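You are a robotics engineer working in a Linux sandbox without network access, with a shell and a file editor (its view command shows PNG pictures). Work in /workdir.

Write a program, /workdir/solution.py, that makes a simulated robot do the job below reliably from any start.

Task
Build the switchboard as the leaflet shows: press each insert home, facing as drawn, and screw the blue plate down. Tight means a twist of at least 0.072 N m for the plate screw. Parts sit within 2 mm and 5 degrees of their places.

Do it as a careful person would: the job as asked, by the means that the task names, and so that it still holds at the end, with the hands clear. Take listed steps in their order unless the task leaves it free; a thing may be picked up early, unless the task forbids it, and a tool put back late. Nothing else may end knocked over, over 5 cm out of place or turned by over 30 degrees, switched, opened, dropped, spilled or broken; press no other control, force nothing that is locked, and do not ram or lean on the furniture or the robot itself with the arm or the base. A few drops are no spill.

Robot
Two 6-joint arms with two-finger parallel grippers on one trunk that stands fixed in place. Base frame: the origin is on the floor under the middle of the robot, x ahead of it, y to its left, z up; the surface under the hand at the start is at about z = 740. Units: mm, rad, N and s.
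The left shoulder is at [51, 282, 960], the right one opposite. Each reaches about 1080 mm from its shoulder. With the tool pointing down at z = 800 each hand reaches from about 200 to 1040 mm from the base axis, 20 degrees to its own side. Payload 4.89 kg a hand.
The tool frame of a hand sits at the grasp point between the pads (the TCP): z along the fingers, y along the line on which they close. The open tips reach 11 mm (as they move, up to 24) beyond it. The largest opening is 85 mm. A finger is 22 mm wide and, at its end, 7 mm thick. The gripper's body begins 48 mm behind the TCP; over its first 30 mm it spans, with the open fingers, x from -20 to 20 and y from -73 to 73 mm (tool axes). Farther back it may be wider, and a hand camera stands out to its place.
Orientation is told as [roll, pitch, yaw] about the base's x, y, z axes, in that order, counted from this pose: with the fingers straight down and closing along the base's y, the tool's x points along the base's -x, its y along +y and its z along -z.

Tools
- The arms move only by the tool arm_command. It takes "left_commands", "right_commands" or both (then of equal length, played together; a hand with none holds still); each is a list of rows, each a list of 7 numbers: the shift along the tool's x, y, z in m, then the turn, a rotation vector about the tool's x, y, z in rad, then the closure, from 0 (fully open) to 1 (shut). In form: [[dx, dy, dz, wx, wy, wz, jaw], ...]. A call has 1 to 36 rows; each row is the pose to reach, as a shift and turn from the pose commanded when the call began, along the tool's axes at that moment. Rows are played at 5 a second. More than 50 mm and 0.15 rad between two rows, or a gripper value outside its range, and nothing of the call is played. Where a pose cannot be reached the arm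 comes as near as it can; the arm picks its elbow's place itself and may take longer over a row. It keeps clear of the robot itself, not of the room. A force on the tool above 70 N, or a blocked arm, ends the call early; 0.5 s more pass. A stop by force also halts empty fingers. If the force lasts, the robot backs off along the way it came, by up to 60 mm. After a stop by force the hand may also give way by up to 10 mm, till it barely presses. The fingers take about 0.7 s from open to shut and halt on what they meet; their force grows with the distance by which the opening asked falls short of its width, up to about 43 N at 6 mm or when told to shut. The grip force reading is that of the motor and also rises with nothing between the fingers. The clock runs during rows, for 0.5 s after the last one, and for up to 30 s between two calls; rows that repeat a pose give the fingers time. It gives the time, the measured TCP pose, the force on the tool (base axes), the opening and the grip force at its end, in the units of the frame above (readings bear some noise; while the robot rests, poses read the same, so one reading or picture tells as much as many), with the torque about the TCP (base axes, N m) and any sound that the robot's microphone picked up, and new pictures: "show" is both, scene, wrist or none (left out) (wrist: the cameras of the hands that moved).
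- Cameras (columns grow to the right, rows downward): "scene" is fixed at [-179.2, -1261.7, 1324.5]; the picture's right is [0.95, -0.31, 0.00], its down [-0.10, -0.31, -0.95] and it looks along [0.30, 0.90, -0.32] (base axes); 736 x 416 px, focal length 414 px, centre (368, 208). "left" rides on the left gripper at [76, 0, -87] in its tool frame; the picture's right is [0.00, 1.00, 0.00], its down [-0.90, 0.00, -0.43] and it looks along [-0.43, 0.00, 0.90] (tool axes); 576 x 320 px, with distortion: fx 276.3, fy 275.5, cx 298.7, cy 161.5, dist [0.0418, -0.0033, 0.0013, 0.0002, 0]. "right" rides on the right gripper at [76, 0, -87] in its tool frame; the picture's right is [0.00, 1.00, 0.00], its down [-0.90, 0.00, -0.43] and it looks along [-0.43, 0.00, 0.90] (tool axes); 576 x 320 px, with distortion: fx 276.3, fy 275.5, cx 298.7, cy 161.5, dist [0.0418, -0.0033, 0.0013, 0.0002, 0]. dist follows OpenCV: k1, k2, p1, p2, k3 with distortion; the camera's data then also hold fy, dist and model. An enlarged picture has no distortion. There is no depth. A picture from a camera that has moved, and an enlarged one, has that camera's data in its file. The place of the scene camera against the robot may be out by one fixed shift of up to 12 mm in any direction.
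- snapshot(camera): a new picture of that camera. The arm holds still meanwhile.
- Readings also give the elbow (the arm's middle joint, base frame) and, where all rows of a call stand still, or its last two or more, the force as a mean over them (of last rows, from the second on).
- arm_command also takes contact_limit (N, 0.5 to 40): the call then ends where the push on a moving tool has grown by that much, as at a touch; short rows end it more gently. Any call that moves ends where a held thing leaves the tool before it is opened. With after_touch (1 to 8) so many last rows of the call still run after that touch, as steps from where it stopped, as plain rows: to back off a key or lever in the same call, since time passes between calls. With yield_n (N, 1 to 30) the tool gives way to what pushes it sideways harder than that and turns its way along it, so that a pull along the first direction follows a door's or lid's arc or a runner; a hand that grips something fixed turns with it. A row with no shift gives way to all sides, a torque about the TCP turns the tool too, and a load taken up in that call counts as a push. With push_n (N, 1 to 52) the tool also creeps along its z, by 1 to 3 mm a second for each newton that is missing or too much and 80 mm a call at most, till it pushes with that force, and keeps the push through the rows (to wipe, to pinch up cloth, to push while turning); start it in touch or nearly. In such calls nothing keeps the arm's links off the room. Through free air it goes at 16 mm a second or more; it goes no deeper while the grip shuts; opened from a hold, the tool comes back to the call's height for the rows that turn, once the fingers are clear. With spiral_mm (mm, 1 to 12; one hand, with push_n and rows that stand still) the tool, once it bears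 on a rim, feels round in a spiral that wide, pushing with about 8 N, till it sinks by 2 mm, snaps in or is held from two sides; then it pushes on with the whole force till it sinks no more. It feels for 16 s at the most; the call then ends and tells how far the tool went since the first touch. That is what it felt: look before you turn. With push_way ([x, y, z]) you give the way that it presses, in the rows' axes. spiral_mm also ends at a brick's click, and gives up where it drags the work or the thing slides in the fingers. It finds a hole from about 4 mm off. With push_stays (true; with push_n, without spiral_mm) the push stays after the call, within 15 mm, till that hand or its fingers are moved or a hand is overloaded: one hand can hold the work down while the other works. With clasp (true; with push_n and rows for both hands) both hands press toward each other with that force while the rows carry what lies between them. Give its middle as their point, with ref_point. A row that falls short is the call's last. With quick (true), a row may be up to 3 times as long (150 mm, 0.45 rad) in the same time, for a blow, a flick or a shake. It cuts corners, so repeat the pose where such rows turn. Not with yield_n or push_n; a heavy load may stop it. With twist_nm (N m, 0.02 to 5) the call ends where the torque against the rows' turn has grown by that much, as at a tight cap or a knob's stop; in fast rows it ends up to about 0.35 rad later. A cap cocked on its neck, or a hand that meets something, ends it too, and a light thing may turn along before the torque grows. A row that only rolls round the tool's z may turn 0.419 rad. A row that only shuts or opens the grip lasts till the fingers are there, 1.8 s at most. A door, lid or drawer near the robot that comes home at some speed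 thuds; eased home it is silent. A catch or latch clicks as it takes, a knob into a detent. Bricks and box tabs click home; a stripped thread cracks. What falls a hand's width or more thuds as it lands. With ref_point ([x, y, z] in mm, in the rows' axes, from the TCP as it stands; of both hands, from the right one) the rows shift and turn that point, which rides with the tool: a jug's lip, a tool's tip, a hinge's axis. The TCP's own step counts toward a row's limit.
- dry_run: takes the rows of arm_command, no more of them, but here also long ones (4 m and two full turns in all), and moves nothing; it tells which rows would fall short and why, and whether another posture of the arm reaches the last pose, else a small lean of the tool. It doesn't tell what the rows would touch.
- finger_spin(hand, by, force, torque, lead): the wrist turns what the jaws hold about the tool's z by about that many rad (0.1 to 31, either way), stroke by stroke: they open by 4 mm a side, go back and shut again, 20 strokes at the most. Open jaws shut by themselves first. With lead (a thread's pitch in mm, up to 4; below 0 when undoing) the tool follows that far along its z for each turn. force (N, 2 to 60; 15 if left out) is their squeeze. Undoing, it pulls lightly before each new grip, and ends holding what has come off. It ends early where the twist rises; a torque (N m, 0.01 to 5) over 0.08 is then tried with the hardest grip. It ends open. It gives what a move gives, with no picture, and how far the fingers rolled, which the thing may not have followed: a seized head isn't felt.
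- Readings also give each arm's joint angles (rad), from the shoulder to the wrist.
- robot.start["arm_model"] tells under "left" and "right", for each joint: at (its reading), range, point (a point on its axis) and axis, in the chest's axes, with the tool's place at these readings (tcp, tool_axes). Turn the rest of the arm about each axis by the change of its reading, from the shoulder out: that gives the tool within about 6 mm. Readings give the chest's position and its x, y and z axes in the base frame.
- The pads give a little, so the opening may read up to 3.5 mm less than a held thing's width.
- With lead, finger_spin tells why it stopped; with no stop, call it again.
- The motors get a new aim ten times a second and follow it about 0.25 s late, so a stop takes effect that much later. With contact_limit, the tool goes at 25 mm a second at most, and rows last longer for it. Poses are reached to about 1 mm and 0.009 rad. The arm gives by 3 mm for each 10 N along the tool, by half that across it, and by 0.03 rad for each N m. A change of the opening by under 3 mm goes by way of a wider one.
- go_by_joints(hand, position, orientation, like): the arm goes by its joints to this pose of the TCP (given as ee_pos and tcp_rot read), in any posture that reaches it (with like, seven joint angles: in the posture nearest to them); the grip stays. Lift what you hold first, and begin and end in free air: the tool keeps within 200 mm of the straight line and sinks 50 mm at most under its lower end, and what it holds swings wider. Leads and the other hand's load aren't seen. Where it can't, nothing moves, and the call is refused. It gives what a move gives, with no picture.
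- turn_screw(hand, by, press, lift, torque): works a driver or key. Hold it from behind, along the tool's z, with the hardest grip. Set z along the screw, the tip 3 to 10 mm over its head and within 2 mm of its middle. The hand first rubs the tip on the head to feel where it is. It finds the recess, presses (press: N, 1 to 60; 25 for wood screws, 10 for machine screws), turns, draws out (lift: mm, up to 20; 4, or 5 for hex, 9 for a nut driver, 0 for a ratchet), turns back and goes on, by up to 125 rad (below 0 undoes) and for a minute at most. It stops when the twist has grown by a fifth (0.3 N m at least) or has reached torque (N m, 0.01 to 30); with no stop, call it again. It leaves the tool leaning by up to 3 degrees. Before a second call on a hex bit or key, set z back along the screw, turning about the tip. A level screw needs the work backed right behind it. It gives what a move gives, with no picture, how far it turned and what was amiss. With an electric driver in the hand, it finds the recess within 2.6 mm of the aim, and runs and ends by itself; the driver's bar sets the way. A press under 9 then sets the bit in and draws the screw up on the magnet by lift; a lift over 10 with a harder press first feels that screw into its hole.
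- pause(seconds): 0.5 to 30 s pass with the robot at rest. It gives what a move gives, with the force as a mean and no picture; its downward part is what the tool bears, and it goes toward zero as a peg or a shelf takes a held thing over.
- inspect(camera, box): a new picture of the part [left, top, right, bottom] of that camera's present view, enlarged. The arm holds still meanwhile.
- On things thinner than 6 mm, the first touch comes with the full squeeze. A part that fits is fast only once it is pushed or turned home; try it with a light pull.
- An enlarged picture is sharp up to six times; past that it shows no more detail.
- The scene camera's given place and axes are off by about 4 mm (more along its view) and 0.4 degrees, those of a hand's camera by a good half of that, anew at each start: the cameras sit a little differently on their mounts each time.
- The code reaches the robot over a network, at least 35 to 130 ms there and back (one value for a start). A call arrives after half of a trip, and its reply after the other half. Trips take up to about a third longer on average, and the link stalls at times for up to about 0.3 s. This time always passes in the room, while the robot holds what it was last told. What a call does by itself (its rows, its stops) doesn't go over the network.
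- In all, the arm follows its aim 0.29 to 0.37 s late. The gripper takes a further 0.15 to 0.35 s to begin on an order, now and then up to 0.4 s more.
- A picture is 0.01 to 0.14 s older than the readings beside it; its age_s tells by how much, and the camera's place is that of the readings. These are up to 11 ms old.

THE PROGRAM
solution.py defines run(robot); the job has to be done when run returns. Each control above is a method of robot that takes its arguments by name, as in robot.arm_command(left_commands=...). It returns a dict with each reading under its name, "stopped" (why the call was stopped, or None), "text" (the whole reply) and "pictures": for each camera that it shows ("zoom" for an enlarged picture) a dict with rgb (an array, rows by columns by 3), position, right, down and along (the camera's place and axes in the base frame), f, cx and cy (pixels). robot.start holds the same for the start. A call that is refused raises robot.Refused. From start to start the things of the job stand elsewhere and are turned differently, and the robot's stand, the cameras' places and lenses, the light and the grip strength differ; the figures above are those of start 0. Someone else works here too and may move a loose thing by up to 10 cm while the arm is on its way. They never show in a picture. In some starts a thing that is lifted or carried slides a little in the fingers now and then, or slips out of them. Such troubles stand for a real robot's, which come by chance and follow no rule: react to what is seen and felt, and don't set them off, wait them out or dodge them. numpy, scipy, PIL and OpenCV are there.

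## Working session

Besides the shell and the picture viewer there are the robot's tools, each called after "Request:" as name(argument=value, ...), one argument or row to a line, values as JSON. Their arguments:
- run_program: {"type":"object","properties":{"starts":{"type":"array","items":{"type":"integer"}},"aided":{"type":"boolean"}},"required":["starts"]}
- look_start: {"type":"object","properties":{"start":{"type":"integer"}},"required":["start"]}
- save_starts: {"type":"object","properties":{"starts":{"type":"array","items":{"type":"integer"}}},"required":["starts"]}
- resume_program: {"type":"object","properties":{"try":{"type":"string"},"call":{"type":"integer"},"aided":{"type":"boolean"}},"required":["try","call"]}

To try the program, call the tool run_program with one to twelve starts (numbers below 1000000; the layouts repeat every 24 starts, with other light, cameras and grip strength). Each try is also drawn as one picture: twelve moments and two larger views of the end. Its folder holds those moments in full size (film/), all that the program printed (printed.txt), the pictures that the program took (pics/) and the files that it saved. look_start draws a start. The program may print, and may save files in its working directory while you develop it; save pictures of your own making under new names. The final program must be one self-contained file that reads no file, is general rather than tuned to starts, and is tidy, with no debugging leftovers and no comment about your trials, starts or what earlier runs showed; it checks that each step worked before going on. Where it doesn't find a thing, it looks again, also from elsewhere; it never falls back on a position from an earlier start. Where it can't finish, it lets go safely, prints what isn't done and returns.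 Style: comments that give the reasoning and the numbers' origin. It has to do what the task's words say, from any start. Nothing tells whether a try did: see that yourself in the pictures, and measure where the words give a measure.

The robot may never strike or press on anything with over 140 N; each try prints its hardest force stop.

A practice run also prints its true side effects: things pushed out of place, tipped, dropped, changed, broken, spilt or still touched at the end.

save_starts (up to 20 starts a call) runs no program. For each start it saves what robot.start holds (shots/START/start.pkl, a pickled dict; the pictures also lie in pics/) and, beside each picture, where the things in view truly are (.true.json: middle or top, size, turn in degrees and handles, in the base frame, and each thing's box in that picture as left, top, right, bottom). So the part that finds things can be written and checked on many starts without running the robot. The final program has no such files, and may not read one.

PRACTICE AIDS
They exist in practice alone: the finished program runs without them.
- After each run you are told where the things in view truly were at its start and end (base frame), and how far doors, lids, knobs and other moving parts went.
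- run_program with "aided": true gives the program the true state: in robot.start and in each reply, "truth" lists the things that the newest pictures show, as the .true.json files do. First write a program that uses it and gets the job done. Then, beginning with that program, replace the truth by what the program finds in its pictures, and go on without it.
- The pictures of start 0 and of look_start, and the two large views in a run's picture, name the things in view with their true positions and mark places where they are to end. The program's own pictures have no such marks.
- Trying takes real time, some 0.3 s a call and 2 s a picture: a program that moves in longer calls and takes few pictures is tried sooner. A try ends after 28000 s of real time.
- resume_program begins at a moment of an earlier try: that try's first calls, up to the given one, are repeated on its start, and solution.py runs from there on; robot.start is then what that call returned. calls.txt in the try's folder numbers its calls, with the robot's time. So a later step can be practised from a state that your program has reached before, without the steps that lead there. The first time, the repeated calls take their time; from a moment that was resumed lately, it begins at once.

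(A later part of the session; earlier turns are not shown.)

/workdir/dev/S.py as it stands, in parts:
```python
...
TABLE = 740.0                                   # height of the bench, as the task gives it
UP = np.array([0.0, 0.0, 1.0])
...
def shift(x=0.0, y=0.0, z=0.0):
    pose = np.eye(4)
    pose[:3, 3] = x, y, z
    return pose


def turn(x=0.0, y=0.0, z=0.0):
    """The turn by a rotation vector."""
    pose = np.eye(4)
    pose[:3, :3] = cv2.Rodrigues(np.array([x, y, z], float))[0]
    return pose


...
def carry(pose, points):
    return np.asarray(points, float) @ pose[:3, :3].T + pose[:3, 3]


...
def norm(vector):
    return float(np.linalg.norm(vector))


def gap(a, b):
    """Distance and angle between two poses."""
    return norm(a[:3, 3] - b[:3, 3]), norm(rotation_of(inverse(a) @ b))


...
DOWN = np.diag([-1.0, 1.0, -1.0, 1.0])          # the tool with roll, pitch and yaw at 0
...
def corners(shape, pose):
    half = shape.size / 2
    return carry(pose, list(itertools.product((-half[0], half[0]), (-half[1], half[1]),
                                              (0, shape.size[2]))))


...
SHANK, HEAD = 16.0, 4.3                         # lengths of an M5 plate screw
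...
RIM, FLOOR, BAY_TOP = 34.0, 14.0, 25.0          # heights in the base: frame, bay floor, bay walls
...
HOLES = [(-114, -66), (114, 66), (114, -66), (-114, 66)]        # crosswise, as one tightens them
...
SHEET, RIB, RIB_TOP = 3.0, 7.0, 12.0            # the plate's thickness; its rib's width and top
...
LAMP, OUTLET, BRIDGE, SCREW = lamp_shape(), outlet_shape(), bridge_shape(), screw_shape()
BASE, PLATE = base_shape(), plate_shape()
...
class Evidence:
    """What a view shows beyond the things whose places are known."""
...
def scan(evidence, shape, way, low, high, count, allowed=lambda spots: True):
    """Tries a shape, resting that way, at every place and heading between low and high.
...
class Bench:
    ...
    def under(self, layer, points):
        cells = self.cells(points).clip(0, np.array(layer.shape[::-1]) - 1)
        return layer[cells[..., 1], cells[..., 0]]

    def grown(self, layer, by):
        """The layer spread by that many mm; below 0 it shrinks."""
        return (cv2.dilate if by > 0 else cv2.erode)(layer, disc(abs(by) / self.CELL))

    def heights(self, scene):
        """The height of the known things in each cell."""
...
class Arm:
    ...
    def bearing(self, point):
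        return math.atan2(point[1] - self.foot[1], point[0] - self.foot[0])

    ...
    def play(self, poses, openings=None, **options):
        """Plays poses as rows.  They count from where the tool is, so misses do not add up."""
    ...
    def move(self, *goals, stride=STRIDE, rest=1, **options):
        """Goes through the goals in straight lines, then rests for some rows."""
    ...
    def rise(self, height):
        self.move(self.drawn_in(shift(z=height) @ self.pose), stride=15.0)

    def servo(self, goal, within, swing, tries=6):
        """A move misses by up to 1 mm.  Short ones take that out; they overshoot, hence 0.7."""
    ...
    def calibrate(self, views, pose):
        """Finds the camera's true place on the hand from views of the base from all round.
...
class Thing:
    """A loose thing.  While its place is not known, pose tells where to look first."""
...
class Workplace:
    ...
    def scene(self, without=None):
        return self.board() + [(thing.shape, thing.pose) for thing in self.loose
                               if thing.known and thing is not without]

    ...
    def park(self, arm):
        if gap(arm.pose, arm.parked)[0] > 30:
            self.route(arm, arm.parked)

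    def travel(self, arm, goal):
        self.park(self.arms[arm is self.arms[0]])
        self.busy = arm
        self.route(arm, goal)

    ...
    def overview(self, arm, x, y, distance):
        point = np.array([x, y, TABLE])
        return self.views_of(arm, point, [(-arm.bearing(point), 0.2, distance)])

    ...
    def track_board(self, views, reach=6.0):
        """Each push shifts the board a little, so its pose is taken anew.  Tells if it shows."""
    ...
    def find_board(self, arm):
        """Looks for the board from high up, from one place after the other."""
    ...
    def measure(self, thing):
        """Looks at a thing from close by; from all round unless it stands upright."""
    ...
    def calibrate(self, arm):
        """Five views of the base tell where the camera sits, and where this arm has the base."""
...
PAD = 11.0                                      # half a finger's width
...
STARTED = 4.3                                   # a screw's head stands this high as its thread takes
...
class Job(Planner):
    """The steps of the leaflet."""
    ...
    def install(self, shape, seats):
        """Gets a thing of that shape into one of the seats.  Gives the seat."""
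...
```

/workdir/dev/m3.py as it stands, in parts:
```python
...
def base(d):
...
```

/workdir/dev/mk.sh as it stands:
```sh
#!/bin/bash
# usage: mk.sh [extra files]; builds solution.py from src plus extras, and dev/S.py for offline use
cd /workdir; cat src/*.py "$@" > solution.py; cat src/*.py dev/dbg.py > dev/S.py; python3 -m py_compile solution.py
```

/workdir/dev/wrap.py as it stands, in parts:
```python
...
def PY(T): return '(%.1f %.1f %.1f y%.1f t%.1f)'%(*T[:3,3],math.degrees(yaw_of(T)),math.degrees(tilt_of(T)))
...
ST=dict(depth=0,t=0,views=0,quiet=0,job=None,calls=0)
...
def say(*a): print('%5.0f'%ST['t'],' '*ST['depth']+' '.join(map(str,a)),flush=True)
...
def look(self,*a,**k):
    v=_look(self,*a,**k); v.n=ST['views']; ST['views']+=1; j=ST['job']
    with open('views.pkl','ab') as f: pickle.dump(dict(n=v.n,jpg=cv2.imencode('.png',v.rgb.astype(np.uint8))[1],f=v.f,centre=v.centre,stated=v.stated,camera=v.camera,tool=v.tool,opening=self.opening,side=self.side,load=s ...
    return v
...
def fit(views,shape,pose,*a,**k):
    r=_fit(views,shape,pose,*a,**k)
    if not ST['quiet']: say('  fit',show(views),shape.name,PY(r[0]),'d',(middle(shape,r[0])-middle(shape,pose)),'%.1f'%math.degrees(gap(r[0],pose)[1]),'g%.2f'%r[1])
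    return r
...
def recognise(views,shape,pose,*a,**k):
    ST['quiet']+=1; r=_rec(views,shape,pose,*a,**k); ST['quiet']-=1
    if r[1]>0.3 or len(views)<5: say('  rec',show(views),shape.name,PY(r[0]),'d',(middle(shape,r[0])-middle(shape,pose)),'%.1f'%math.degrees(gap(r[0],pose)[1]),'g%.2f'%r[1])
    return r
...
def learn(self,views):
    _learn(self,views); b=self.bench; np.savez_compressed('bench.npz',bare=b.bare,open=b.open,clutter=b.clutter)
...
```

```bash
cd /workdir; for s in 1 5 8 13; do echo == $s; grep -E "HEAD|CURVE|TRIAL|SPIN|TOP|DRIVER|Stopped|Error" runs/022_start$s/out.txt | sed -E 's/\[\(\[[0-9.-]+, [0-9.-]+, /z/; s/\], / /; s/\)\]//; s/the twist at the wrist rose to the torque asked for/TW/' | cut -c1-260; done
```

```text
== 1
  358 HEAD 5.1 0.8431430164353881 []
  429 HEAD 3.3 0.8088166615370938 []
  499 HEAD 1.4 0.8432998737583937 []
  542 HEAD 0.9 0.8481368711476311 []
  579 HEAD 0.3 0.848136871147631 []
  610 CURVE 0 [0.0, 0.04, 0.02, 0.04, 0.04] ff 21.7 w 8.6 dz -0.2 3.4 z771.0 41.0
  626 CURVE 1 [-0.02, -0.03, 0.04, 0.05, 0.02] ff 21.9 w 8.5 dz 0.2 0.6 z771.0 37.0
  640 CURVE 2 [-0.02, 0.02, 0.04, 0.0, 0.05] ff 22.0 w 9.1 dz -0.4 0.2 z771.0 35.0
  656 CURVE 3 [0.02, -0.02, 0.03, 0.02, 0.03] ff 21.4 w 8.8 dz 0.2 0.1 z771.0 33.0
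  670 CURVE 4 [-0.02, 0.04, 0.1, 0.0, 0.05] ff 21.3 w 8.9 dz 0.0 0.3 z771.0 32.0
  686 CURVE 5 [-0.01, -0.01, 0.02, 0.01, 0.07] ff 21.9 w 8.7 dz 0.1 0.0 z771.0 31.0
  702 CURVE 6 [-0.03, 0.05, 0.05, -0.02, 0.02] ff 21.4 w 8.8 dz 0.2 -0.5 z771.0 30.0
  716 CURVE 7 [-0.03, 0.05, 0.08, 0.05, 0.01] ff 21.9 w 8.5 dz -0.2 0.6 z771.0 29.0
  730 CURVE 8 [-0.02, 0.03, 0.06, 0.03, 0.01] ff 21.2 w 8.8 dz -0.1 0.0 z771.0 28.0
  744 CURVE 9 [0.02, 0.02, 0.05, 0.0, 0.05] ff 11.7 w 0.0 dz 2.5 19.1 z771.0 29.0
  759 CURVE 10 [-0.02, 0.09, -0.01, 0.06, 0.04] ff 21.4 w 8.7 dz -1.0 10.4 z771.0 17.0
  773 CURVE 11 [0.0, 0.04, 0.04, 0.05, 0.04] ff 22.2 w 9.0 dz -0.8 1.7 z771.0 13.0
  789 CURVE 12 [0.01, 0.03, -0.01, 0.05, 0.02] ff 21.9 w 9.4 dz 0.0 0.1 z771.0 12.0
  803 CURVE 13 [-0.04, 0.03, 0.0, 0.06, 0.04] ff 21.8 w 9.0 dz -0.2 2.5 z771.0 12.0
  814 HEAD -0.0 0.9108711979570605 []
  927 TRIAL +0.7 0.06:0.19 0.06:0.19 0.08:0.24 0.08:0.24 0.10:0.89 0.10:0.90 0.12:0.90 0.12:0.89 0.15:0.90 0.15:0.89 dz -0.4 z771.0 11.0
 1023 TRIAL +0.1 0.06:0.21 0.06:0.15 0.08:0.21 0.08:0.30 0.10:0.90 0.10:0.90 0.12:0.90 0.12:0.90 0.15:0.89 0.15:0.90 dz -0.6 z771.0 10.0
 1035 HEAD 0.2 0.8496138808876342 []
 1161 TRIAL -0.5 0.06:0.02 0.06:0.09 0.08:0.17 0.08:0.90 0.10:0.34 0.10:0.90 0.12:0.91 0.12:0.89 0.15:0.90 0.15:0.90 dz -0.6 z771.0 -20.0
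 1275 TRIAL push4 0.06:0.02 0.06:0.01 0.08:0.02 0.08:0.02 0.10:0.90 0.10:0.36 0.12:0.90 0.12:0.89 0.15:0.90 0.15:0.90 dz -0.6 z771.0 -32.0
 1286 HEAD 0.1 0.832966130695515 []
 1392 TRIAL push10 0.06:0.01 0.06:0.01 0.08:0.01 0.08:0.01 0.10:0.02 0.10:0.01 0.12:0.01 0.12:0.02 0.15:0.03 0.15:0.90 dz -0.3 z771.0 -33.0
 1408 SPIN 0.08 ['fingers rolled: 0.593', 'strokes: 1'] z771.0 -33.0
 1420 SPIN 0.1 ['fingers rolled: 0.593', 'strokes: 1'] z771.0 -33.0
 1430 SPIN 0.12 ['fingers rolled: 0.593', 'strokes: 1'] z771.0 -33.0
 1440 SPIN 0.15 ['fingers rolled: 0.593', 'strokes: 1'] z771.0 -33.0
 1452 HEAD 2.0 0.5658593273878534 []
Stopped: the right arm stopped short ().  Not put in: pilot lamp, socket, socket, regulator, main switch, cream switch, cream switch, fuse bridge, socket, cream switch, charging outlet, fuse base, screw, screw, screw.  Screws tight: 0 of 4.
== 5
  266 HEAD 4.4 0.7986339971542098 z776.0 4.0
  337 HEAD 2.7 0.7751510947097315 z774.0 -96.0
  408 HEAD 0.5 0.7824511432534704 z772.0 163.0
  440 CURVE 0 [0.0, 0.0, 0.01, 0.0, -0.01] ff 35.8 w 8.4 dz 0.1 4.3 z772.0 95.0
  454 CURVE 1 [0.03, -0.01, 0.04, 0.01, 0.0] ff 34.3 w 8.8 dz -0.1 -3.8 z772.0 28.0
  469 CURVE 2 [-0.02, 0.03, 0.01, -0.04, -0.01] ff 35.0 w 8.7 dz 0.4 7.0 z772.0 -45.0
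  484 CURVE 3 [-0.01, 0.01, 0.05, 0.01, 0.0] ff 20.5 w 8.8 dz -0.4 0.7 z772.0 -104.0
  498 CURVE 4 [-0.04, -0.04, 0.01, -0.03, 0.02] ff 34.4 w 8.8 dz -0.0 -0.1 z771.0 -171.0
  513 CURVE 5 [0.0, -0.02, -0.05, 0.02, -0.01] ff 34.5 w 8.8 dz -0.4 -0.4 z771.0 124.0
  527 CURVE 6 [0.03, 0.04, 0.04, 0.0, 0.0] ff 35.2 w 8.6 dz 0.2 1.8 z771.0 55.0
  544 CURVE 7 [0.02, 0.0, 0.01, 0.02, 0.06] ff 34.6 w 8.7 dz -0.2 0.2 z771.0 -12.0
  559 CURVE 8 [0.02, 0.03, 0.05, 0.06, 0.06] ff 25.4 w 0.1 dz 2.7 23.2 z771.0 -12.0
  575 CURVE 9 [0.0, 0.06, -0.01, 0.08, 0.05] ff 24.3 w 8.6 dz -0.9 14.5 z771.0 -33.0
  590 CURVE 10 [0.01, 0.05, 0.07, -0.03, 0.04] ff 28.5 w 8.7 dz -0.6 6.8 z771.0 -40.0
  610 CURVE 11 [-0.04, 0.09, 0.0, 0.0, 0.03] ff 15.8 w 8.9 dz -0.4 -3.0 z771.0 -41.0
  626 CURVE 12 [-0.02, 0.09, 0.04, 0.02, 0.04] ff 35.1 w 9.0 dz 0.4 -0.3 z771.0 -41.0
  642 CURVE 13 [-0.02, 0.06, 0.01, 0.01, 0.08] ff 34.7 w 8.7 dz 0.2 1.3 z771.0 -41.0
  655 HEAD -1.1 0.8145677702161926 z771.0 -41.0
  758 TRIAL +0.7 0.06:0.02 0.06:0.01 0.08:0.01 0.08:0.02 0.10:0.10 0.10:0.90 0.12:0.90 0.12:0.90 0.15:0.90 0.15:0.90 dz 2.8 z771.0 -42.0
  842 TRIAL +0.1 0.06:0.03 0.06:0.02 0.08:0.04 0.08:0.04 0.10:0.11 0.10:0.10 0.12:0.89 0.12:0.90 0.15:0.89 0.15:0.90 dz -0.6 z771.0 -42.0
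  854 HEAD -0.8 0.8196225460098171 z771.0 -42.0
  966 TRIAL -0.5 0.06:0.01 0.06:0.01 0.08:0.04 0.08:0.04 0.10:0.08 0.10:0.05 0.12:0.90 0.12:0.90 0.15:0.90 0.15:0.89 dz -0.6 z771.0 -58.0
 1085 TRIAL push4 0.06:0.01 0.06:0.01 0.08:0.03 0.08:0.01 0.10:0.35 0.10:0.04 0.12:0.90 0.12:0.90 0.15:0.90 0.15:0.90 dz -0.8 z771.0 -66.0
 1097 HEAD -1.0 0.8167189354682951 z771.0 -66.0
 1215 TRIAL push10 0.06:0.01 0.06:0.01 0.08:0.02 0.08:0.02 0.10:0.02 0.10:0.03 0.12:0.02 0.12:0.02 0.15:0.90 0.15:0.90 dz -0.4 z771.0 -70.0
 1231 SPIN 0.08 ['fingers rolled: 0.593', 'strokes: 1'] z771.0 -70.0
 1250 SPIN 0.1 ['fingers rolled: 0.593', 'strokes: 2'] z771.0 -70.0
 1261 SPIN 0.12 ['fingers rolled: 0.593', 'strokes: 1'] z771.0 -70.0
 1279 SPIN 0.15 ['fingers rolled: 0.593', 'strokes: 1'] z771.0 -70.0
 1291 HEAD 2.8 0.4928748655660918 z771.0 -70.0
Stopped: the right arm stopped short ().  Not put in: main switch, pilot lamp, regulator, cream switch, cream switch, socket, socket, cream switch, fuse bridge, socket, charging outlet, fuse base, screw, screw, screw.  Screws tight: 0 of 4.
== 8
  274 HEAD 5.1 0.8301206720813423 z776.0 107.0
  346 HEAD 2.8 0.8548639605007433 z774.0 18.0
  415 HEAD 1.2 0.8512265479705242 z772.0 -80.0
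  462 HEAD 0.5 0.8692975325228771 z772.0 12.0
  491 CURVE 0 [0.01, 0.0, 0.01, -0.01, -0.01] ff 21.3 w 8.9 dz -0.2 0.7 z771.0 -55.0
  507 CURVE 1 [0.0, 0.03, 0.02, -0.03, 0.01] ff 10.9 w 0.0 dz 2.8 27.4 []
  522 CURVE 2 [-0.01, 0.06, 0.04, 0.03, 0.02] ff 16.1 w 8.8 dz -0.9 15.7 z771.0 -158.0
  538 CURVE 3 [-0.02, 0.02, -0.01, -0.02, 0.0] ff 20.8 w 8.6 dz -1.0 7.9 z771.0 137.0
  554 CURVE 4 [-0.05, 0.05, 0.02, 0.03, 0.07] ff 20.9 w 8.9 dz -0.7 3.2 z771.0 91.0
  569 CURVE 5 [-0.03, -0.01, 0.05, 0.07, 0.02] ff 21.1 w 8.7 dz 0.7 -4.1 []
  584 CURVE 6 [-0.01, 0.01, 0.04, 0.0, 0.05] ff 20.2 w 8.9 dz 0.0 -1.1 z771.0 89.0
  600 CURVE 7 [-0.01, 0.03, -0.01, 0.08, 0.03] ff 10.8 w 0.0 dz 2.7 19.6 []
  615 CURVE 8 [0.01, 0.1, 0.06, 0.04, 0.04] ff 11.8 w 8.8 dz -0.9 12.8 z771.0 85.0
  631 CURVE 9 [-0.01, 0.02, 0.04, 0.05, -0.02] ff 20.5 w 8.8 dz -0.8 5.6 z771.0 80.0
  646 CURVE 10 [-0.01, 0.05, 0.01, 0.06, 0.02] ff 21.1 w 8.7 dz -0.4 -2.7 z771.0 79.0
  660 CURVE 11 [-0.03, 0.0, 0.01, 0.04, 0.01] ff 20.6 w 8.6 dz -0.3 0.1 z771.0 79.0
  677 CURVE 12 [0.02, 0.05, 0.06, 0.04, -0.02] ff 21.0 w 9.0 dz 0.1 0.6 z771.0 78.0
  694 CURVE 13 [-0.01, 0.04, 0.02, 0.03, 0.05] ff 20.9 w 9.0 dz 0.6 -0.4 []
  707 HEAD -0.2 0.9312623534667445 z771.0 78.0
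  841 TRIAL +0.7 0.06:0.60 0.06:0.65 0.08:0.90 0.08:0.90 0.10:0.90 0.10:0.90 0.12:0.90 0.12:0.89 0.15:0.90 0.15:0.90 dz -0.1 z771.0 76.0
  957 TRIAL +0.1 0.06:0.65 0.06:0.63 0.08:0.90 0.08:0.90 0.10:0.89 0.10:0.90 0.12:0.90 0.12:0.91 0.15:0.90 0.15:0.90 dz -0.6 z771.0 75.0
  970 HEAD -0.2 0.9320102900994208 z771.0 75.0
 1127 TRIAL -0.5 0.06:0.19 0.06:0.90 0.08:0.89 0.08:0.89 0.10:0.90 0.10:0.90 0.12:0.89 0.12:0.90 0.15:0.90 0.15:0.90 dz -0.3 z771.0 58.0
 1275 TRIAL push4 0.06:0.90 0.06:0.01 0.08:0.90 0.08:0.05 0.10:0.89 0.10:0.90 0.12:0.90 0.12:0.90 0.15:0.90 0.15:0.90 dz -0.7 z771.0 51.0
 1288 HEAD 0.1 0.8576237754284511 z771.0 51.0
 1415 TRIAL push10 0.06:0.01 0.06:0.01 0.08:0.03 0.08:0.03 0.10:0.03 0.10:0.07 0.12:0.89 0.12:0.33 0.15:0.89 0.15:0.89 dz -0.5 z771.0 46.0
 1426 SPIN 0.08 ['fingers rolled: 0.593', 'strokes: 1'] z771.0 46.0
 1437 SPIN 0.1 ['fingers rolled: 0.593', 'strokes: 1'] z771.0 46.0
 1447 SPIN 0.12 ['fingers rolled: 0.593', 'strokes: 1'] z771.0 46.0
 1458 SPIN 0.15 ['fingers rolled: 0.593', 'strokes: 1'] z771.0 46.0
 1471 HEAD 0.5 0.8595224591404642 z771.0 46.0
Stopped: the right arm stopped short ().  Not put in: pilot lamp, main switch, cream switch, cream switch, fuse bridge, cream switch, socket, socket, regulator, charging outlet, socket, fuse base, screw, screw, screw.  Screws tight: 0 of 4.
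== 13
  366 HEAD 4.6 0.8397414119375038 []
  433 HEAD 2.3 0.818510660514819 []
  498 HEAD 1.1 0.8514280029805323 []
  544 HEAD 0.3 0.8466720842470705 []
  578 CURVE 0 [-0.02, 0.03, 0.03, 0.0, 0.0] ff 41.4 w 8.8 dz 0.2 2.8 []
  593 CURVE 1 [0.0, 0.0, -0.01, 0.03, 0.03] ff 41.6 w 9.1 dz 0.6 -2.7 []
  610 CURVE 2 [-0.03, 0.0, 0.04, 0.01, 0.0] ff 41.2 w 8.9 dz -0.5 -0.7 []
  626 CURVE 3 [-0.01, 0.04, 0.03, 0.01, -0.03] ff 41.9 w 8.4 dz -0.1 -0.3 []
  642 CURVE 4 [0.01, 0.02, 0.01, 0.03, 0.04] ff 31.8 w 0.2 dz 2.5 22.7 []
  657 CURVE 5 [-0.04, 0.07, 0.03, 0.1, 0.07] ff 41.8 w 9.0 dz -0.8 11.3 []
  672 CURVE 6 [0.0, 0.06, 0.05, 0.01, 0.04] ff 28.1 w 8.9 dz -0.8 5.5 []
  687 CURVE 7 [-0.01, 0.06, 0.04, 0.08, 0.06] ff 42.2 w 8.8 dz -0.3 -3.1 []
  702 CURVE 8 [0.01, 0.1, 0.02, 0.1, 0.02] ff 42.2 w 8.8 dz -0.1 0.3 []
  717 CURVE 9 [0.0, 0.07, 0.05, 0.07, 0.08] ff 41.2 w 9.1 dz 0.0 0.0 []
  734 CURVE 10 [-0.01, 0.12, -0.02, 0.09, 0.05] ff 42.3 w 8.6 dz -0.1 -1.3 []
  749 CURVE 11 [0.0, 0.03, 0.03, 0.01, 0.03] ff 31.9 w 0.0 dz 2.5 20.8 []
  764 CURVE 12 [-0.06, 0.09, 0.05, 0.03, 0.01] ff 25.1 w 8.5 dz -0.7 10.2 []
  784 CURVE 13 [0.01, 0.1, 0.02, 0.07, 0.07] ff 42.1 w 8.9 dz -0.8 4.1 []
  796 HEAD -0.2 0.8954783351386466 []
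  906 TRIAL +0.7 0.06:0.01 0.06:0.01 0.08:0.01 0.08:0.90 0.10:0.90 0.10:0.02 0.12:0.89 0.12:0.90 0.15:0.90 0.15:0.90 dz 0.3 []
  989 TRIAL +0.1 0.06:0.01 0.06:0.01 0.08:0.01 0.08:0.01 0.10:0.89 0.10:0.02 0.12:0.90 0.12:0.88 0.15:0.90 0.15:0.06 dz -0.4 []
 1002 HEAD -0.3 0.8954783351386466 []
 1126 TRIAL -0.5 0.06:0.01 0.06:0.00 0.08:0.04 0.08:0.01 0.10:0.02 0.10:0.90 0.12:0.02 0.12:0.90 0.15:0.90 0.15:0.90 dz -0.4 []
 1225 TRIAL push4 0.06:0.01 0.06:0.04 0.08:0.02 0.08:0.03 0.10:0.17 0.10:0.08 0.12:0.08 0.12:0.04 0.15:0.08 0.15:0.90 dz -0.5 []
 1237 HEAD -0.4 0.908582424289611 []
 1347 TRIAL push10 0.06:0.00 0.06:0.01 0.08:0.01 0.08:0.01 0.10:0.01 0.10:0.02 0.12:0.02 0.12:0.03 0.15:0.04 0.15:0.03 dz -0.7 []
 1363 SPIN 0.08 ['fingers rolled: 0.017', 'strokes: 2', 'stopped: TW'] []
 1382 SPIN 0.1 ['fingers rolled: 0.244', 'strokes: 2', 'stopped: TW'] []
 1393 SPIN 0.12 ['fingers rolled: 0.593', 'strokes: 1'] []
 1404 SPIN 0.15 ['fingers rolled: 0.593', 'strokes: 1'] []
 1416 HEAD -0.9 0.8992086598365701 []
 1506 TOP 0 0.06:0.01(4) 0.08:0.01(7) 0.10:0.03(5) 0.12:0.11(5) 0.15:0.53(7) []
 1588 TOP 4 0.06:0.01(6) 0.08:0.01(2) 0.10:0.03(3) 0.12:0.46(4) 0.15:0.58(6) []
 1594 DRIVER []
```

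```bash
cd /workdir && cat > dev/fast.py <<'EOF'

# ---- dev: short survey (right arm; plate and screws only)
def fast_survey(self, n=4):
    arm = self.arms[0]; self.find_board(arm); self.calibrate(arm); views = []
    for x, y in (-110, -20), (170, -20), (170, -270), (-110, -270), (-110, 230), (150, 230):
        views += self.overview(arm, *self.base[:2, 3] + (x, y), 400)
    low, high = self.base[:2, 3] - (300, 480), self.base[:2, 3] + (300, 400)
    pose, _ = scan([Evidence(v, self.scene()) for v in views], PLATE, shift(z=TABLE), low, self.base[:2, 3] + (200, -100), 1)[0]
    self.loose.append(Thing(PLATE, recognise(views, PLATE, pose, self.scene(), 4)[0])); self.learn(views)
    allowed = self.bench.open & (self.bench.grown(self.bench.heights(self.scene()), 10) <= TABLE)
    G = []
    for pose, l in scan([Evidence(v, self.scene()) for v in views], SCREW, shift(z=TABLE), low, high, 10, lambda s: self.bench.under(allowed, s)):
        pose, g = recognise(views, SCREW, pose, self.scene(), 4); G.append((g + l, Thing(SCREW, pose)))
    for _, t in sorted(G, key=lambda g: -g[0]):
        if n and norm((t.pose[:3, 3] - arm.foot)[:2]) < 900 and self.measure(t) > 0.55: self.loose.append(t); n -= 1
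    self.learn(views)
    self.arms[1].span = 1.0; self.park = lambda arm: Job.park(self, arm) if arm is self.arms[0] else None
EOF
cat > dev/xb.py <<'EOF'

# ---- dev: top press experiment
def _build(self):
    self.park(self.arms[1]); fast_survey(self, 2)
    self.install(PLATE, [shift(z=RIM)])
    free = [shift(x, y, RIM + SHEET - SHANK) for x, y in HOLES]; used = []
    for _ in range(2):
        used.append(self.install(SCREW, free)); free = [s for s in free if gap(s, used[-1])[0] > 1]
    arm = self.arms[0]; robot = arm.robot
    tq = lambda: arm.reply[arm.side + '_ft_torque'][2]
    for seat, lean in zip(used, (0.0, 0.43)):
        S = dict(top=carry(self.base @ seat, [0, 0, SHANK + HEAD]), h=STARTED); out = arm.bearing(S['top']) - 0.15
        def at(angle, lift=0.0):
            return shift(*S['top'] + UP * (S['h'] + lift)) @ turn(z=out - angle) @ turn(y=-lean) @ shift(x=PAD * (lean > 0)) @ DOWN @ shift(z=-24)
        def truth():
            return [(t['centre'], t['yaw']) for t in robot.snapshot(camera=arm.side)['truth'] if t['name'] == 'plate screw' and norm(np.array(t['centre'][:2]) - S['top'][:2]) < 12]
        def centre():
            arm.asked = 30.0; self.travel(arm, at(0, 32)); self.track_board([arm.look()]); axis = self.base @ seat; views = []
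            for angle in 0.6, -0.6:
                arm.move(at(angle, 25), rest=2); views.append(arm.look(corners(SCREW, axis), 8))
            ST['quiet'] += 1
            head, grade = max((fit(views, SCREW, shift(z=g) @ axis, (1, 1, 3, 0, 0, 0), others=[p for p in self.scene() if p[0] is not SCREW]) for g in (0.5, 2.5, STARTED)), key=lambda r: r[1])
            ST['quiet'] -= 1
            S['top'][:2] = head[:2, 3]; S['h'] = head[2, 3] - axis[2, 3]
            say('HEAD lean', lean, round(S['h'], 1), round(grade, 2), PY(self.base), truth())
        down = lambda: list(map(float, -arm.pose[2, :3]))
        def land(angle, force, o):
            arm.asked = o; arm.move(at(angle, 6), rest=1); arm.servo(at(angle, 3), 0.3, 0.1); arm.play([arm.pose] * (8 if force < 20 else 14), push_n=force, push_way=down())
            return arm.pose[2, 3] - at(angle)[2, 3]
        def spin(by, step, force, **o):
            c = np.append(S['top'][:2], 0) if lean else arm.pose[:3, 3]; n = math.ceil(by / step - 1e-6); p = arm.pose
            arm.play([shift(*c) @ turn(z=-by * k / n) @ shift(*-c) @ p if lean else p @ turn(z=by * k / n) for k in range(1, n + 1)], push_n=force, push_way=down(), **o)
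            return gap(p, arm.pose)[1]
        def off(): arm.play([shift(z=6 + 0.3 * max(0, arm.force[2])) @ arm.pose] * 2)
        centre(); R = 1.2 if lean else 1.5
        for k in range(20):
            dz = land(-R, 8, 4); z = arm.pose[2, 3]; gone = spin(2 * R, 0.14 if lean else 0.35, 8, twist_nm=0.07)
            say('RUN', k, 'dz %.1f sank %.1f gone %.2f' % (dz, z - arm.pose[2, 3], gone), arm.force, tq(), arm.stopped[30:60]); S['h'] += dz; off()
            if k % 4 == 3: centre()
            if k > 8 and S['h'] < 1.0 and k % 4 == 3 and S['h'] < 0.9: break
        for k, (force, o) in enumerate([(15, 4), (15, 4), (30, 4), (30, 4), (45, 4), (45, 0), (45, 6), (52, 6), (52, 7.5)]):
            land(-1.0, force, o); row = [tq()]; F0 = arm.force.copy()
            for j in range(8): spin(0.25, 0.06, force); row.append(tq())
            arm.play([arm.pose] * 4, push_n=force, push_way=down()); st = tq(); F1 = arm.force.copy(); w = arm.opening
            off(); arm.asked = 30; arm.move(at(1.0, 20), rest=3)
            say('CURVE', force, o, row, 'still', st, F0, F1, 'w', w, truth())
            if k % 3 == 2: centre()
        res = []
        for tw in 0.08, 0.1, 0.12, 0.15, 0.2:
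            land(-0.5, 45, 4); res.append('%.2f:%.2f' % (tw, spin(1.0, 0.06, 45, twist_nm=tw))); off()
        say('TRIAL', *res); centre(); arm.rise(30)
Job.build=_build
EOF
dev/mk.sh dev/wrap.py dev/fast.py dev/xb.py
```

```text
(no output)
```

Request:
run_program(
  starts=[5,8,4],
  aided=true,
)

```text
start 5: the program ran to its end; ended at 1454 s after 829 calls; force stops 1, the hardest at 70 N; side effects: none; picture: runs/023_start5/film.png
truly, at the start (base frame, mm): wooden switchboard base middle [805.0, -52.0, 757.0], turned -98.0 degrees; blue face plate middle [797.0, -284.0, 746.0], turned 2.0 degrees; three pin socket middle [978.0, 13.0, 755.0], turned -78.0 degrees; three pin socket middle [650.0, 407.0, 755.0], turned 23.0 degrees; three pin socket middle [786.0, 355.0, 755.0], turned 19.0 degrees; iron regulator middle [884.0, 131.0, 759.0], turned 68.0 degrees; fuse base middle [801.0, 184.0, 755.0], turned 147.0 degrees; red main switch middle [667.0, 170.0, 757.0], turned 75.0 degrees; cream switch middle [779.0, 434.0, 757.0], turned -121.0 degrees; cream switch middle [813.0, 125.0, 757.0], turned 70.0 degrees; cream switch middle [650.0, 332.0, 757.0], turned 130.0 degrees; green pilot lamp middle [662.0, 260.0, 756.0], turned 114.0 degrees; black charging outlet middle [947.0, 296.0, 755.0], turned -138.0 degrees; white fuse bridge middle [716.0, 188.0, 752.0], turned -9.0 degrees; plate screw middle [742.0, 139.0, 750.0], turned 0.0 degrees; plate screw middle [953.0, -45.0, 750.0], turned 64.0 degrees
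truly, at the end (base frame, mm): wooden switchboard base middle [818.0, -30.0, 757.0], turned -108.0 degrees; blue face plate middle [820.0, -31.0, 780.0], turned -109.0 degrees; three pin socket middle [650.0, 407.0, 755.0], turned 23.0 degrees; three pin socket middle [786.0, 355.0, 755.0], turned 19.0 degrees; iron regulator middle [884.0, 131.0, 759.0], turned 68.0 degrees; fuse base middle [801.0, 184.0, 755.0], turned 147.0 degrees; red main switch middle [667.0, 170.0, 757.0], turned 75.0 degrees; cream switch middle [779.0, 434.0, 757.0], turned -121.0 degrees; cream switch middle [813.0, 125.0, 757.0], turned 70.0 degrees; cream switch middle [650.0, 332.0, 757.0], turned 130.0 degrees; green pilot lamp middle [662.0, 260.0, 756.0], turned 114.0 degrees; black charging outlet middle [947.0, 296.0, 755.0], turned -138.0 degrees; white fuse bridge middle [716.0, 188.0, 752.0], turned -9.0 degrees; plate screw middle [630.0, 49.0, 750.0], turned 121.0 degrees; plate screw middle [845.0, -159.0, 771.0], turned -82.0 degrees
1329s real, 723 calls, 77 views
HEAD lean 0.0 4.1 0.79 (806.5 -52.2 740.1 y-97.9 t0.0) [([725.0, -156.0, 776.0], 5.0)]
RUN 0 dz -0.2 sank 0.3 gone 3.00 [-2.3 -2.4  9.1] 0.0 
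RUN 1 dz -0.1 sank 0.6 gone 3.00 [-1.3 -2.9  6. ] 0.04 
RUN 2 dz -0.5 sank 0.5 gone 3.00 [ 0.3 -2.5  6.4] -0.03 
RUN 3 dz -0.7 sank 0.4 gone 3.00 [-1.7 -2.8  8.7] 0.01 
HEAD lean 0.0 3.1 0.74 (806.9 -52.2 740.1 y-97.9 t0.0) [([725.0, -156.0, 774.0], 66.0)]
RUN 4 dz -0.4 sank 0.7 gone 3.00 [-0.9 -2.3  8.7] -0.04 
RUN 5 dz -0.4 sank 0.4 gone 3.01 [-1.8 -3.7  6.1] -0.01 
RUN 6 dz -0.4 sank 0.4 gone 3.00 [-2.5 -1.   8.7] 0.0 
RUN 7 dz -0.5 sank 0.2 gone 3.00 [-2.2 -1.1  5.5] 0.02 
HEAD lean 0.0 1.4 0.75 (807.1 -51.9 740.2 y-97.9 t0.0) [([725.0, -156.0, 773.0], 130.0)]
RUN 8 dz -0.3 sank 0.3 gone 3.00 [-2.2 -2.9  7. ] 0.01

start 8: the program ran to its end; ended at 1555 s after 879 calls; force stops 2, the hardest at 70 N; side effects: sb rack was pushed out of place; picture: runs/023_start8/film.png
truly, at the start (base frame, mm): wooden switchboard base middle [685.0, -190.0, 757.0], turned -91.0 degrees; blue face plate middle [645.0, -430.0, 746.0], turned 0.0 degrees; three pin socket middle [727.0, 32.0, 755.0], turned 166.0 degrees; three pin socket middle [780.0, 171.0, 755.0], turned 87.0 degrees; three pin socket middle [606.0, 291.0, 755.0], turned -4.0 degrees; iron regulator middle [597.0, 87.0, 759.0], turned 100.0 degrees; fuse base middle [622.0, 22.0, 755.0], turned 92.0 degrees; red main switch middle [838.0, 79.0, 757.0], turned 134.0 degrees; cream switch middle [878.0, 14.0, 757.0], turned -26.0 degrees; cream switch middle [929.0, 111.0, 757.0], turned -8.0 degrees; cream switch middle [641.0, 152.0, 757.0], turned -53.0 degrees; green pilot lamp middle [857.0, 278.0, 756.0], turned -91.0 degrees; black charging outlet middle [550.0, -272.0, 755.0], turned 108.0 degrees; white fuse bridge middle [493.0, 61.0, 752.0], turned -7.0 degrees; plate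 screw middle [579.0, -192.0, 750.0], turned 24.0 degrees; plate screw middle [790.0, 20.0, 750.0], turned 151.0 degrees
truly, at the end (base frame, mm): wooden switchboard base middle [629.0, -83.0, 757.0], turned -134.0 degrees; blue face plate middle [630.0, -81.0, 780.0], turned -134.0 degrees; three pin socket middle [729.0, 33.0, 755.0], turned 165.0 degrees; three pin socket middle [780.0, 171.0, 755.0], turned 87.0 degrees; three pin socket middle [606.0, 291.0, 755.0], turned -4.0 degrees; iron regulator middle [597.0, 87.0, 759.0], turned 100.0 degrees; fuse base middle [619.0, 39.0, 755.0], turned 120.0 degrees; red main switch middle [838.0, 79.0, 757.0], turned 134.0 degrees; cream switch middle [878.0, 14.0, 757.0], turned -26.0 degrees; cream switch middle [929.0, 111.0, 757.0], turned -8.0 degrees; cream switch middle [641.0, 152.0, 757.0], turned -53.0 degrees; green pilot lamp middle [857.0, 278.0, 756.0], turned -91.0 degrees; black charging outlet middle [515.0, -255.0, 755.0], turned 166.0 degrees; white fuse bridge middle [493.0, 61.0, 752.0], turned -7.0 degrees; plate screw middle [504.0, -94.0, 743.0], turned 124.0 degrees; plate screw middle [756.0, -46.0, 771.0], turned 20.0 degrees
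1232s real, 767 calls, 80 views
HEAD lean 0.0 4.7 0.86 (684.5 -190.4 739.7 y-90.0 t0.0) [([751.0, -76.0, 776.0], 105.0)]
RUN 0 dz -1.1 sank 0.1 gone 2.99 [3.4 1.1 7.4] 0.01 
RUN 1 dz 0.0 sank 0.7 gone 3.00 [ 0.1 -0.5  8.3] 0.0 
RUN 2 dz -0.6 sank 0.3 gone 3.01 [-0.1  0.7  9.8] 0.01 
RUN 3 dz -0.3 sank 0.1 gone 2.99 [ 0.8 -1.5  8.4] 0.02 
HEAD lean 0.0 3.2 0.86 (684.6 -190.5 739.4 y-90.0 t0.0) [([751.0, -76.0, 774.0], 180.0)]
RUN 4 dz -0.9 sank 0.3 gone 2.99 [-2.2 -1.1  8.2] 0.03 
RUN 5 dz -0.1 sank 0.4 gone 2.99 [-1.7 -1.8  7. ] 0.04 
RUN 6 dz -0.3 sank 0.4 gone 3.00 [ 0.1 -0.9  8.5] -0.01 
RUN 7 dz -0.6 sank 0.1 gone 2.99 [ 0.2 -1.1  8.7] 0.03 
HEAD lean 0.0 1.6 0.87 (684.7 -190.3 739.7 y-90.0 t0.0) [([751.0, -76.0, 773.0], -127.0)]
RUN 8 dz -0.8 sank 0.1 gone 3.00 [ 0.2 -3.8  7.6] 0.01

start 4: the program ran to its end; ended at 813 s after 475 calls; force stops 0; side effects: none; picture: runs/023_start4/film.png
truly, at the start (base frame, mm): wooden switchboard base middle [582.0, -95.0, 757.0], turned -93.0 degrees; blue face plate middle [589.0, -313.0, 746.0], turned 0.0 degrees; three pin socket middle [716.0, 106.0, 755.0], turned 170.0 degrees; three pin socket middle [487.0, 231.0, 755.0], turned -123.0 degrees; three pin socket middle [780.0, 293.0, 755.0], turned -162.0 degrees; iron regulator middle [445.0, 325.0, 759.0], turned 127.0 degrees; fuse base middle [711.0, -56.0, 755.0], turned 127.0 degrees; cream switch middle [390.0, -254.0, 757.0], turned 4.0 degrees; cream switch middle [650.0, 83.0, 757.0], turned -131.0 degrees; green pilot lamp middle [543.0, 309.0, 756.0], turned 149.0 degrees; black charging outlet middle [588.0, 197.0, 755.0], turned 12.0 degrees; white fuse bridge middle [494.0, 141.0, 752.0], turned -122.0 degrees; plate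 screw middle [578.0, 137.0, 750.0], turned -165.0 degrees; cross screwdriver middle [536.0, -466.0, 755.0], turned 7.0 degrees; yellow phone middle [480.0, 465.0, 748.0], turned -178.0 degrees; headset middle [635.0, 490.0, 748.0], turned -6.0 degrees
truly, at the end (base frame, mm): wooden switchboard base middle [589.0, -86.0, 757.0], turned -95.0 degrees; blue face plate middle [590.0, -86.0, 780.0], turned -95.0 degrees; three pin socket middle [716.0, 106.0, 755.0], turned 170.0 degrees; three pin socket middle [487.0, 231.0, 755.0], turned -123.0 degrees; three pin socket middle [780.0, 293.0, 755.0], turned -162.0 degrees; iron regulator middle [445.0, 325.0, 759.0], turned 127.0 degrees; fuse base middle [711.0, -56.0, 755.0], turned 127.0 degrees; red main switch middle [394.0, 244.0, 757.0], turned -29.0 degrees; cream switch middle [390.0, -254.0, 757.0], turned 4.0 degrees; cream switch middle [389.0, 66.0, 757.0], turned 122.0 degrees; cream switch middle [650.0, 83.0, 757.0], turned -131.0 degrees; green pilot lamp middle [543.0, 309.0, 756.0], turned 149.0 degrees; black charging outlet middle [588.0, 197.0, 755.0], turned 12.0 degrees; white fuse bridge middle [494.0, 141.0, 752.0], turned -122.0 degrees; plate screw middle [515.0, -194.0, 776.0], turned -164.0 degrees; plate screw middle [664.0, 22.0, 771.0], turned 41.0 degrees
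747s real, 408 calls, 53 views
HEAD lean 0.0 5.1 0.84 (581.9 -96.5 739.5 y-92.9 t0.0) [([654.0, 15.0, 776.0], 86.0)]
RUN 0 dz -0.9 sank 0.4 gone 3.00 [-0.7  0.6  7.5] -0.04 
RUN 1 dz -0.4 sank 0.4 gone 3.00 [-1.6 -0.8  8.4] 0.04 
RUN 2 dz -0.4 sank 0.4 gone 3.00 [-2.3 -1.5  6.7] -0.02 
RUN 3 dz -0.4 sank 0.4 gone 3.00 [ 0.5 -2.1  7.4] -0.01 
HEAD lean 0.0 3.1 0.84 (581.9 -96.4 739.5 y-92.9 t0.0) [([654.0, 15.0, 774.0], 126.0)]
RUN 4 dz -0.1 sank 0.4 gone 3.00 [-2.9 -1.   8.6] 0.02 
RUN 5 dz -0.6 sank 0.4 gone 3.00 [-1.2  1.1  7.3] 0.0 
RUN 6 dz -0.5 sank 0.4 gone 3.00 [-1.7 -1.1  5.1] 0.0 
RUN 7 dz -0.3 sank 0.2 gone 3.00 [-2.1 -1.2  8.4] 0.02 
HEAD lean 0.0 1.7 0.84 (582.2 -96.2 739.6 y-93.0 t0.0) [([654.0, 15.0, 773.0], -179.0)]
RUN 8 dz -0.4 sank 0.4 gone 3.00 [-2.5  0.   7.9] -0.01
```

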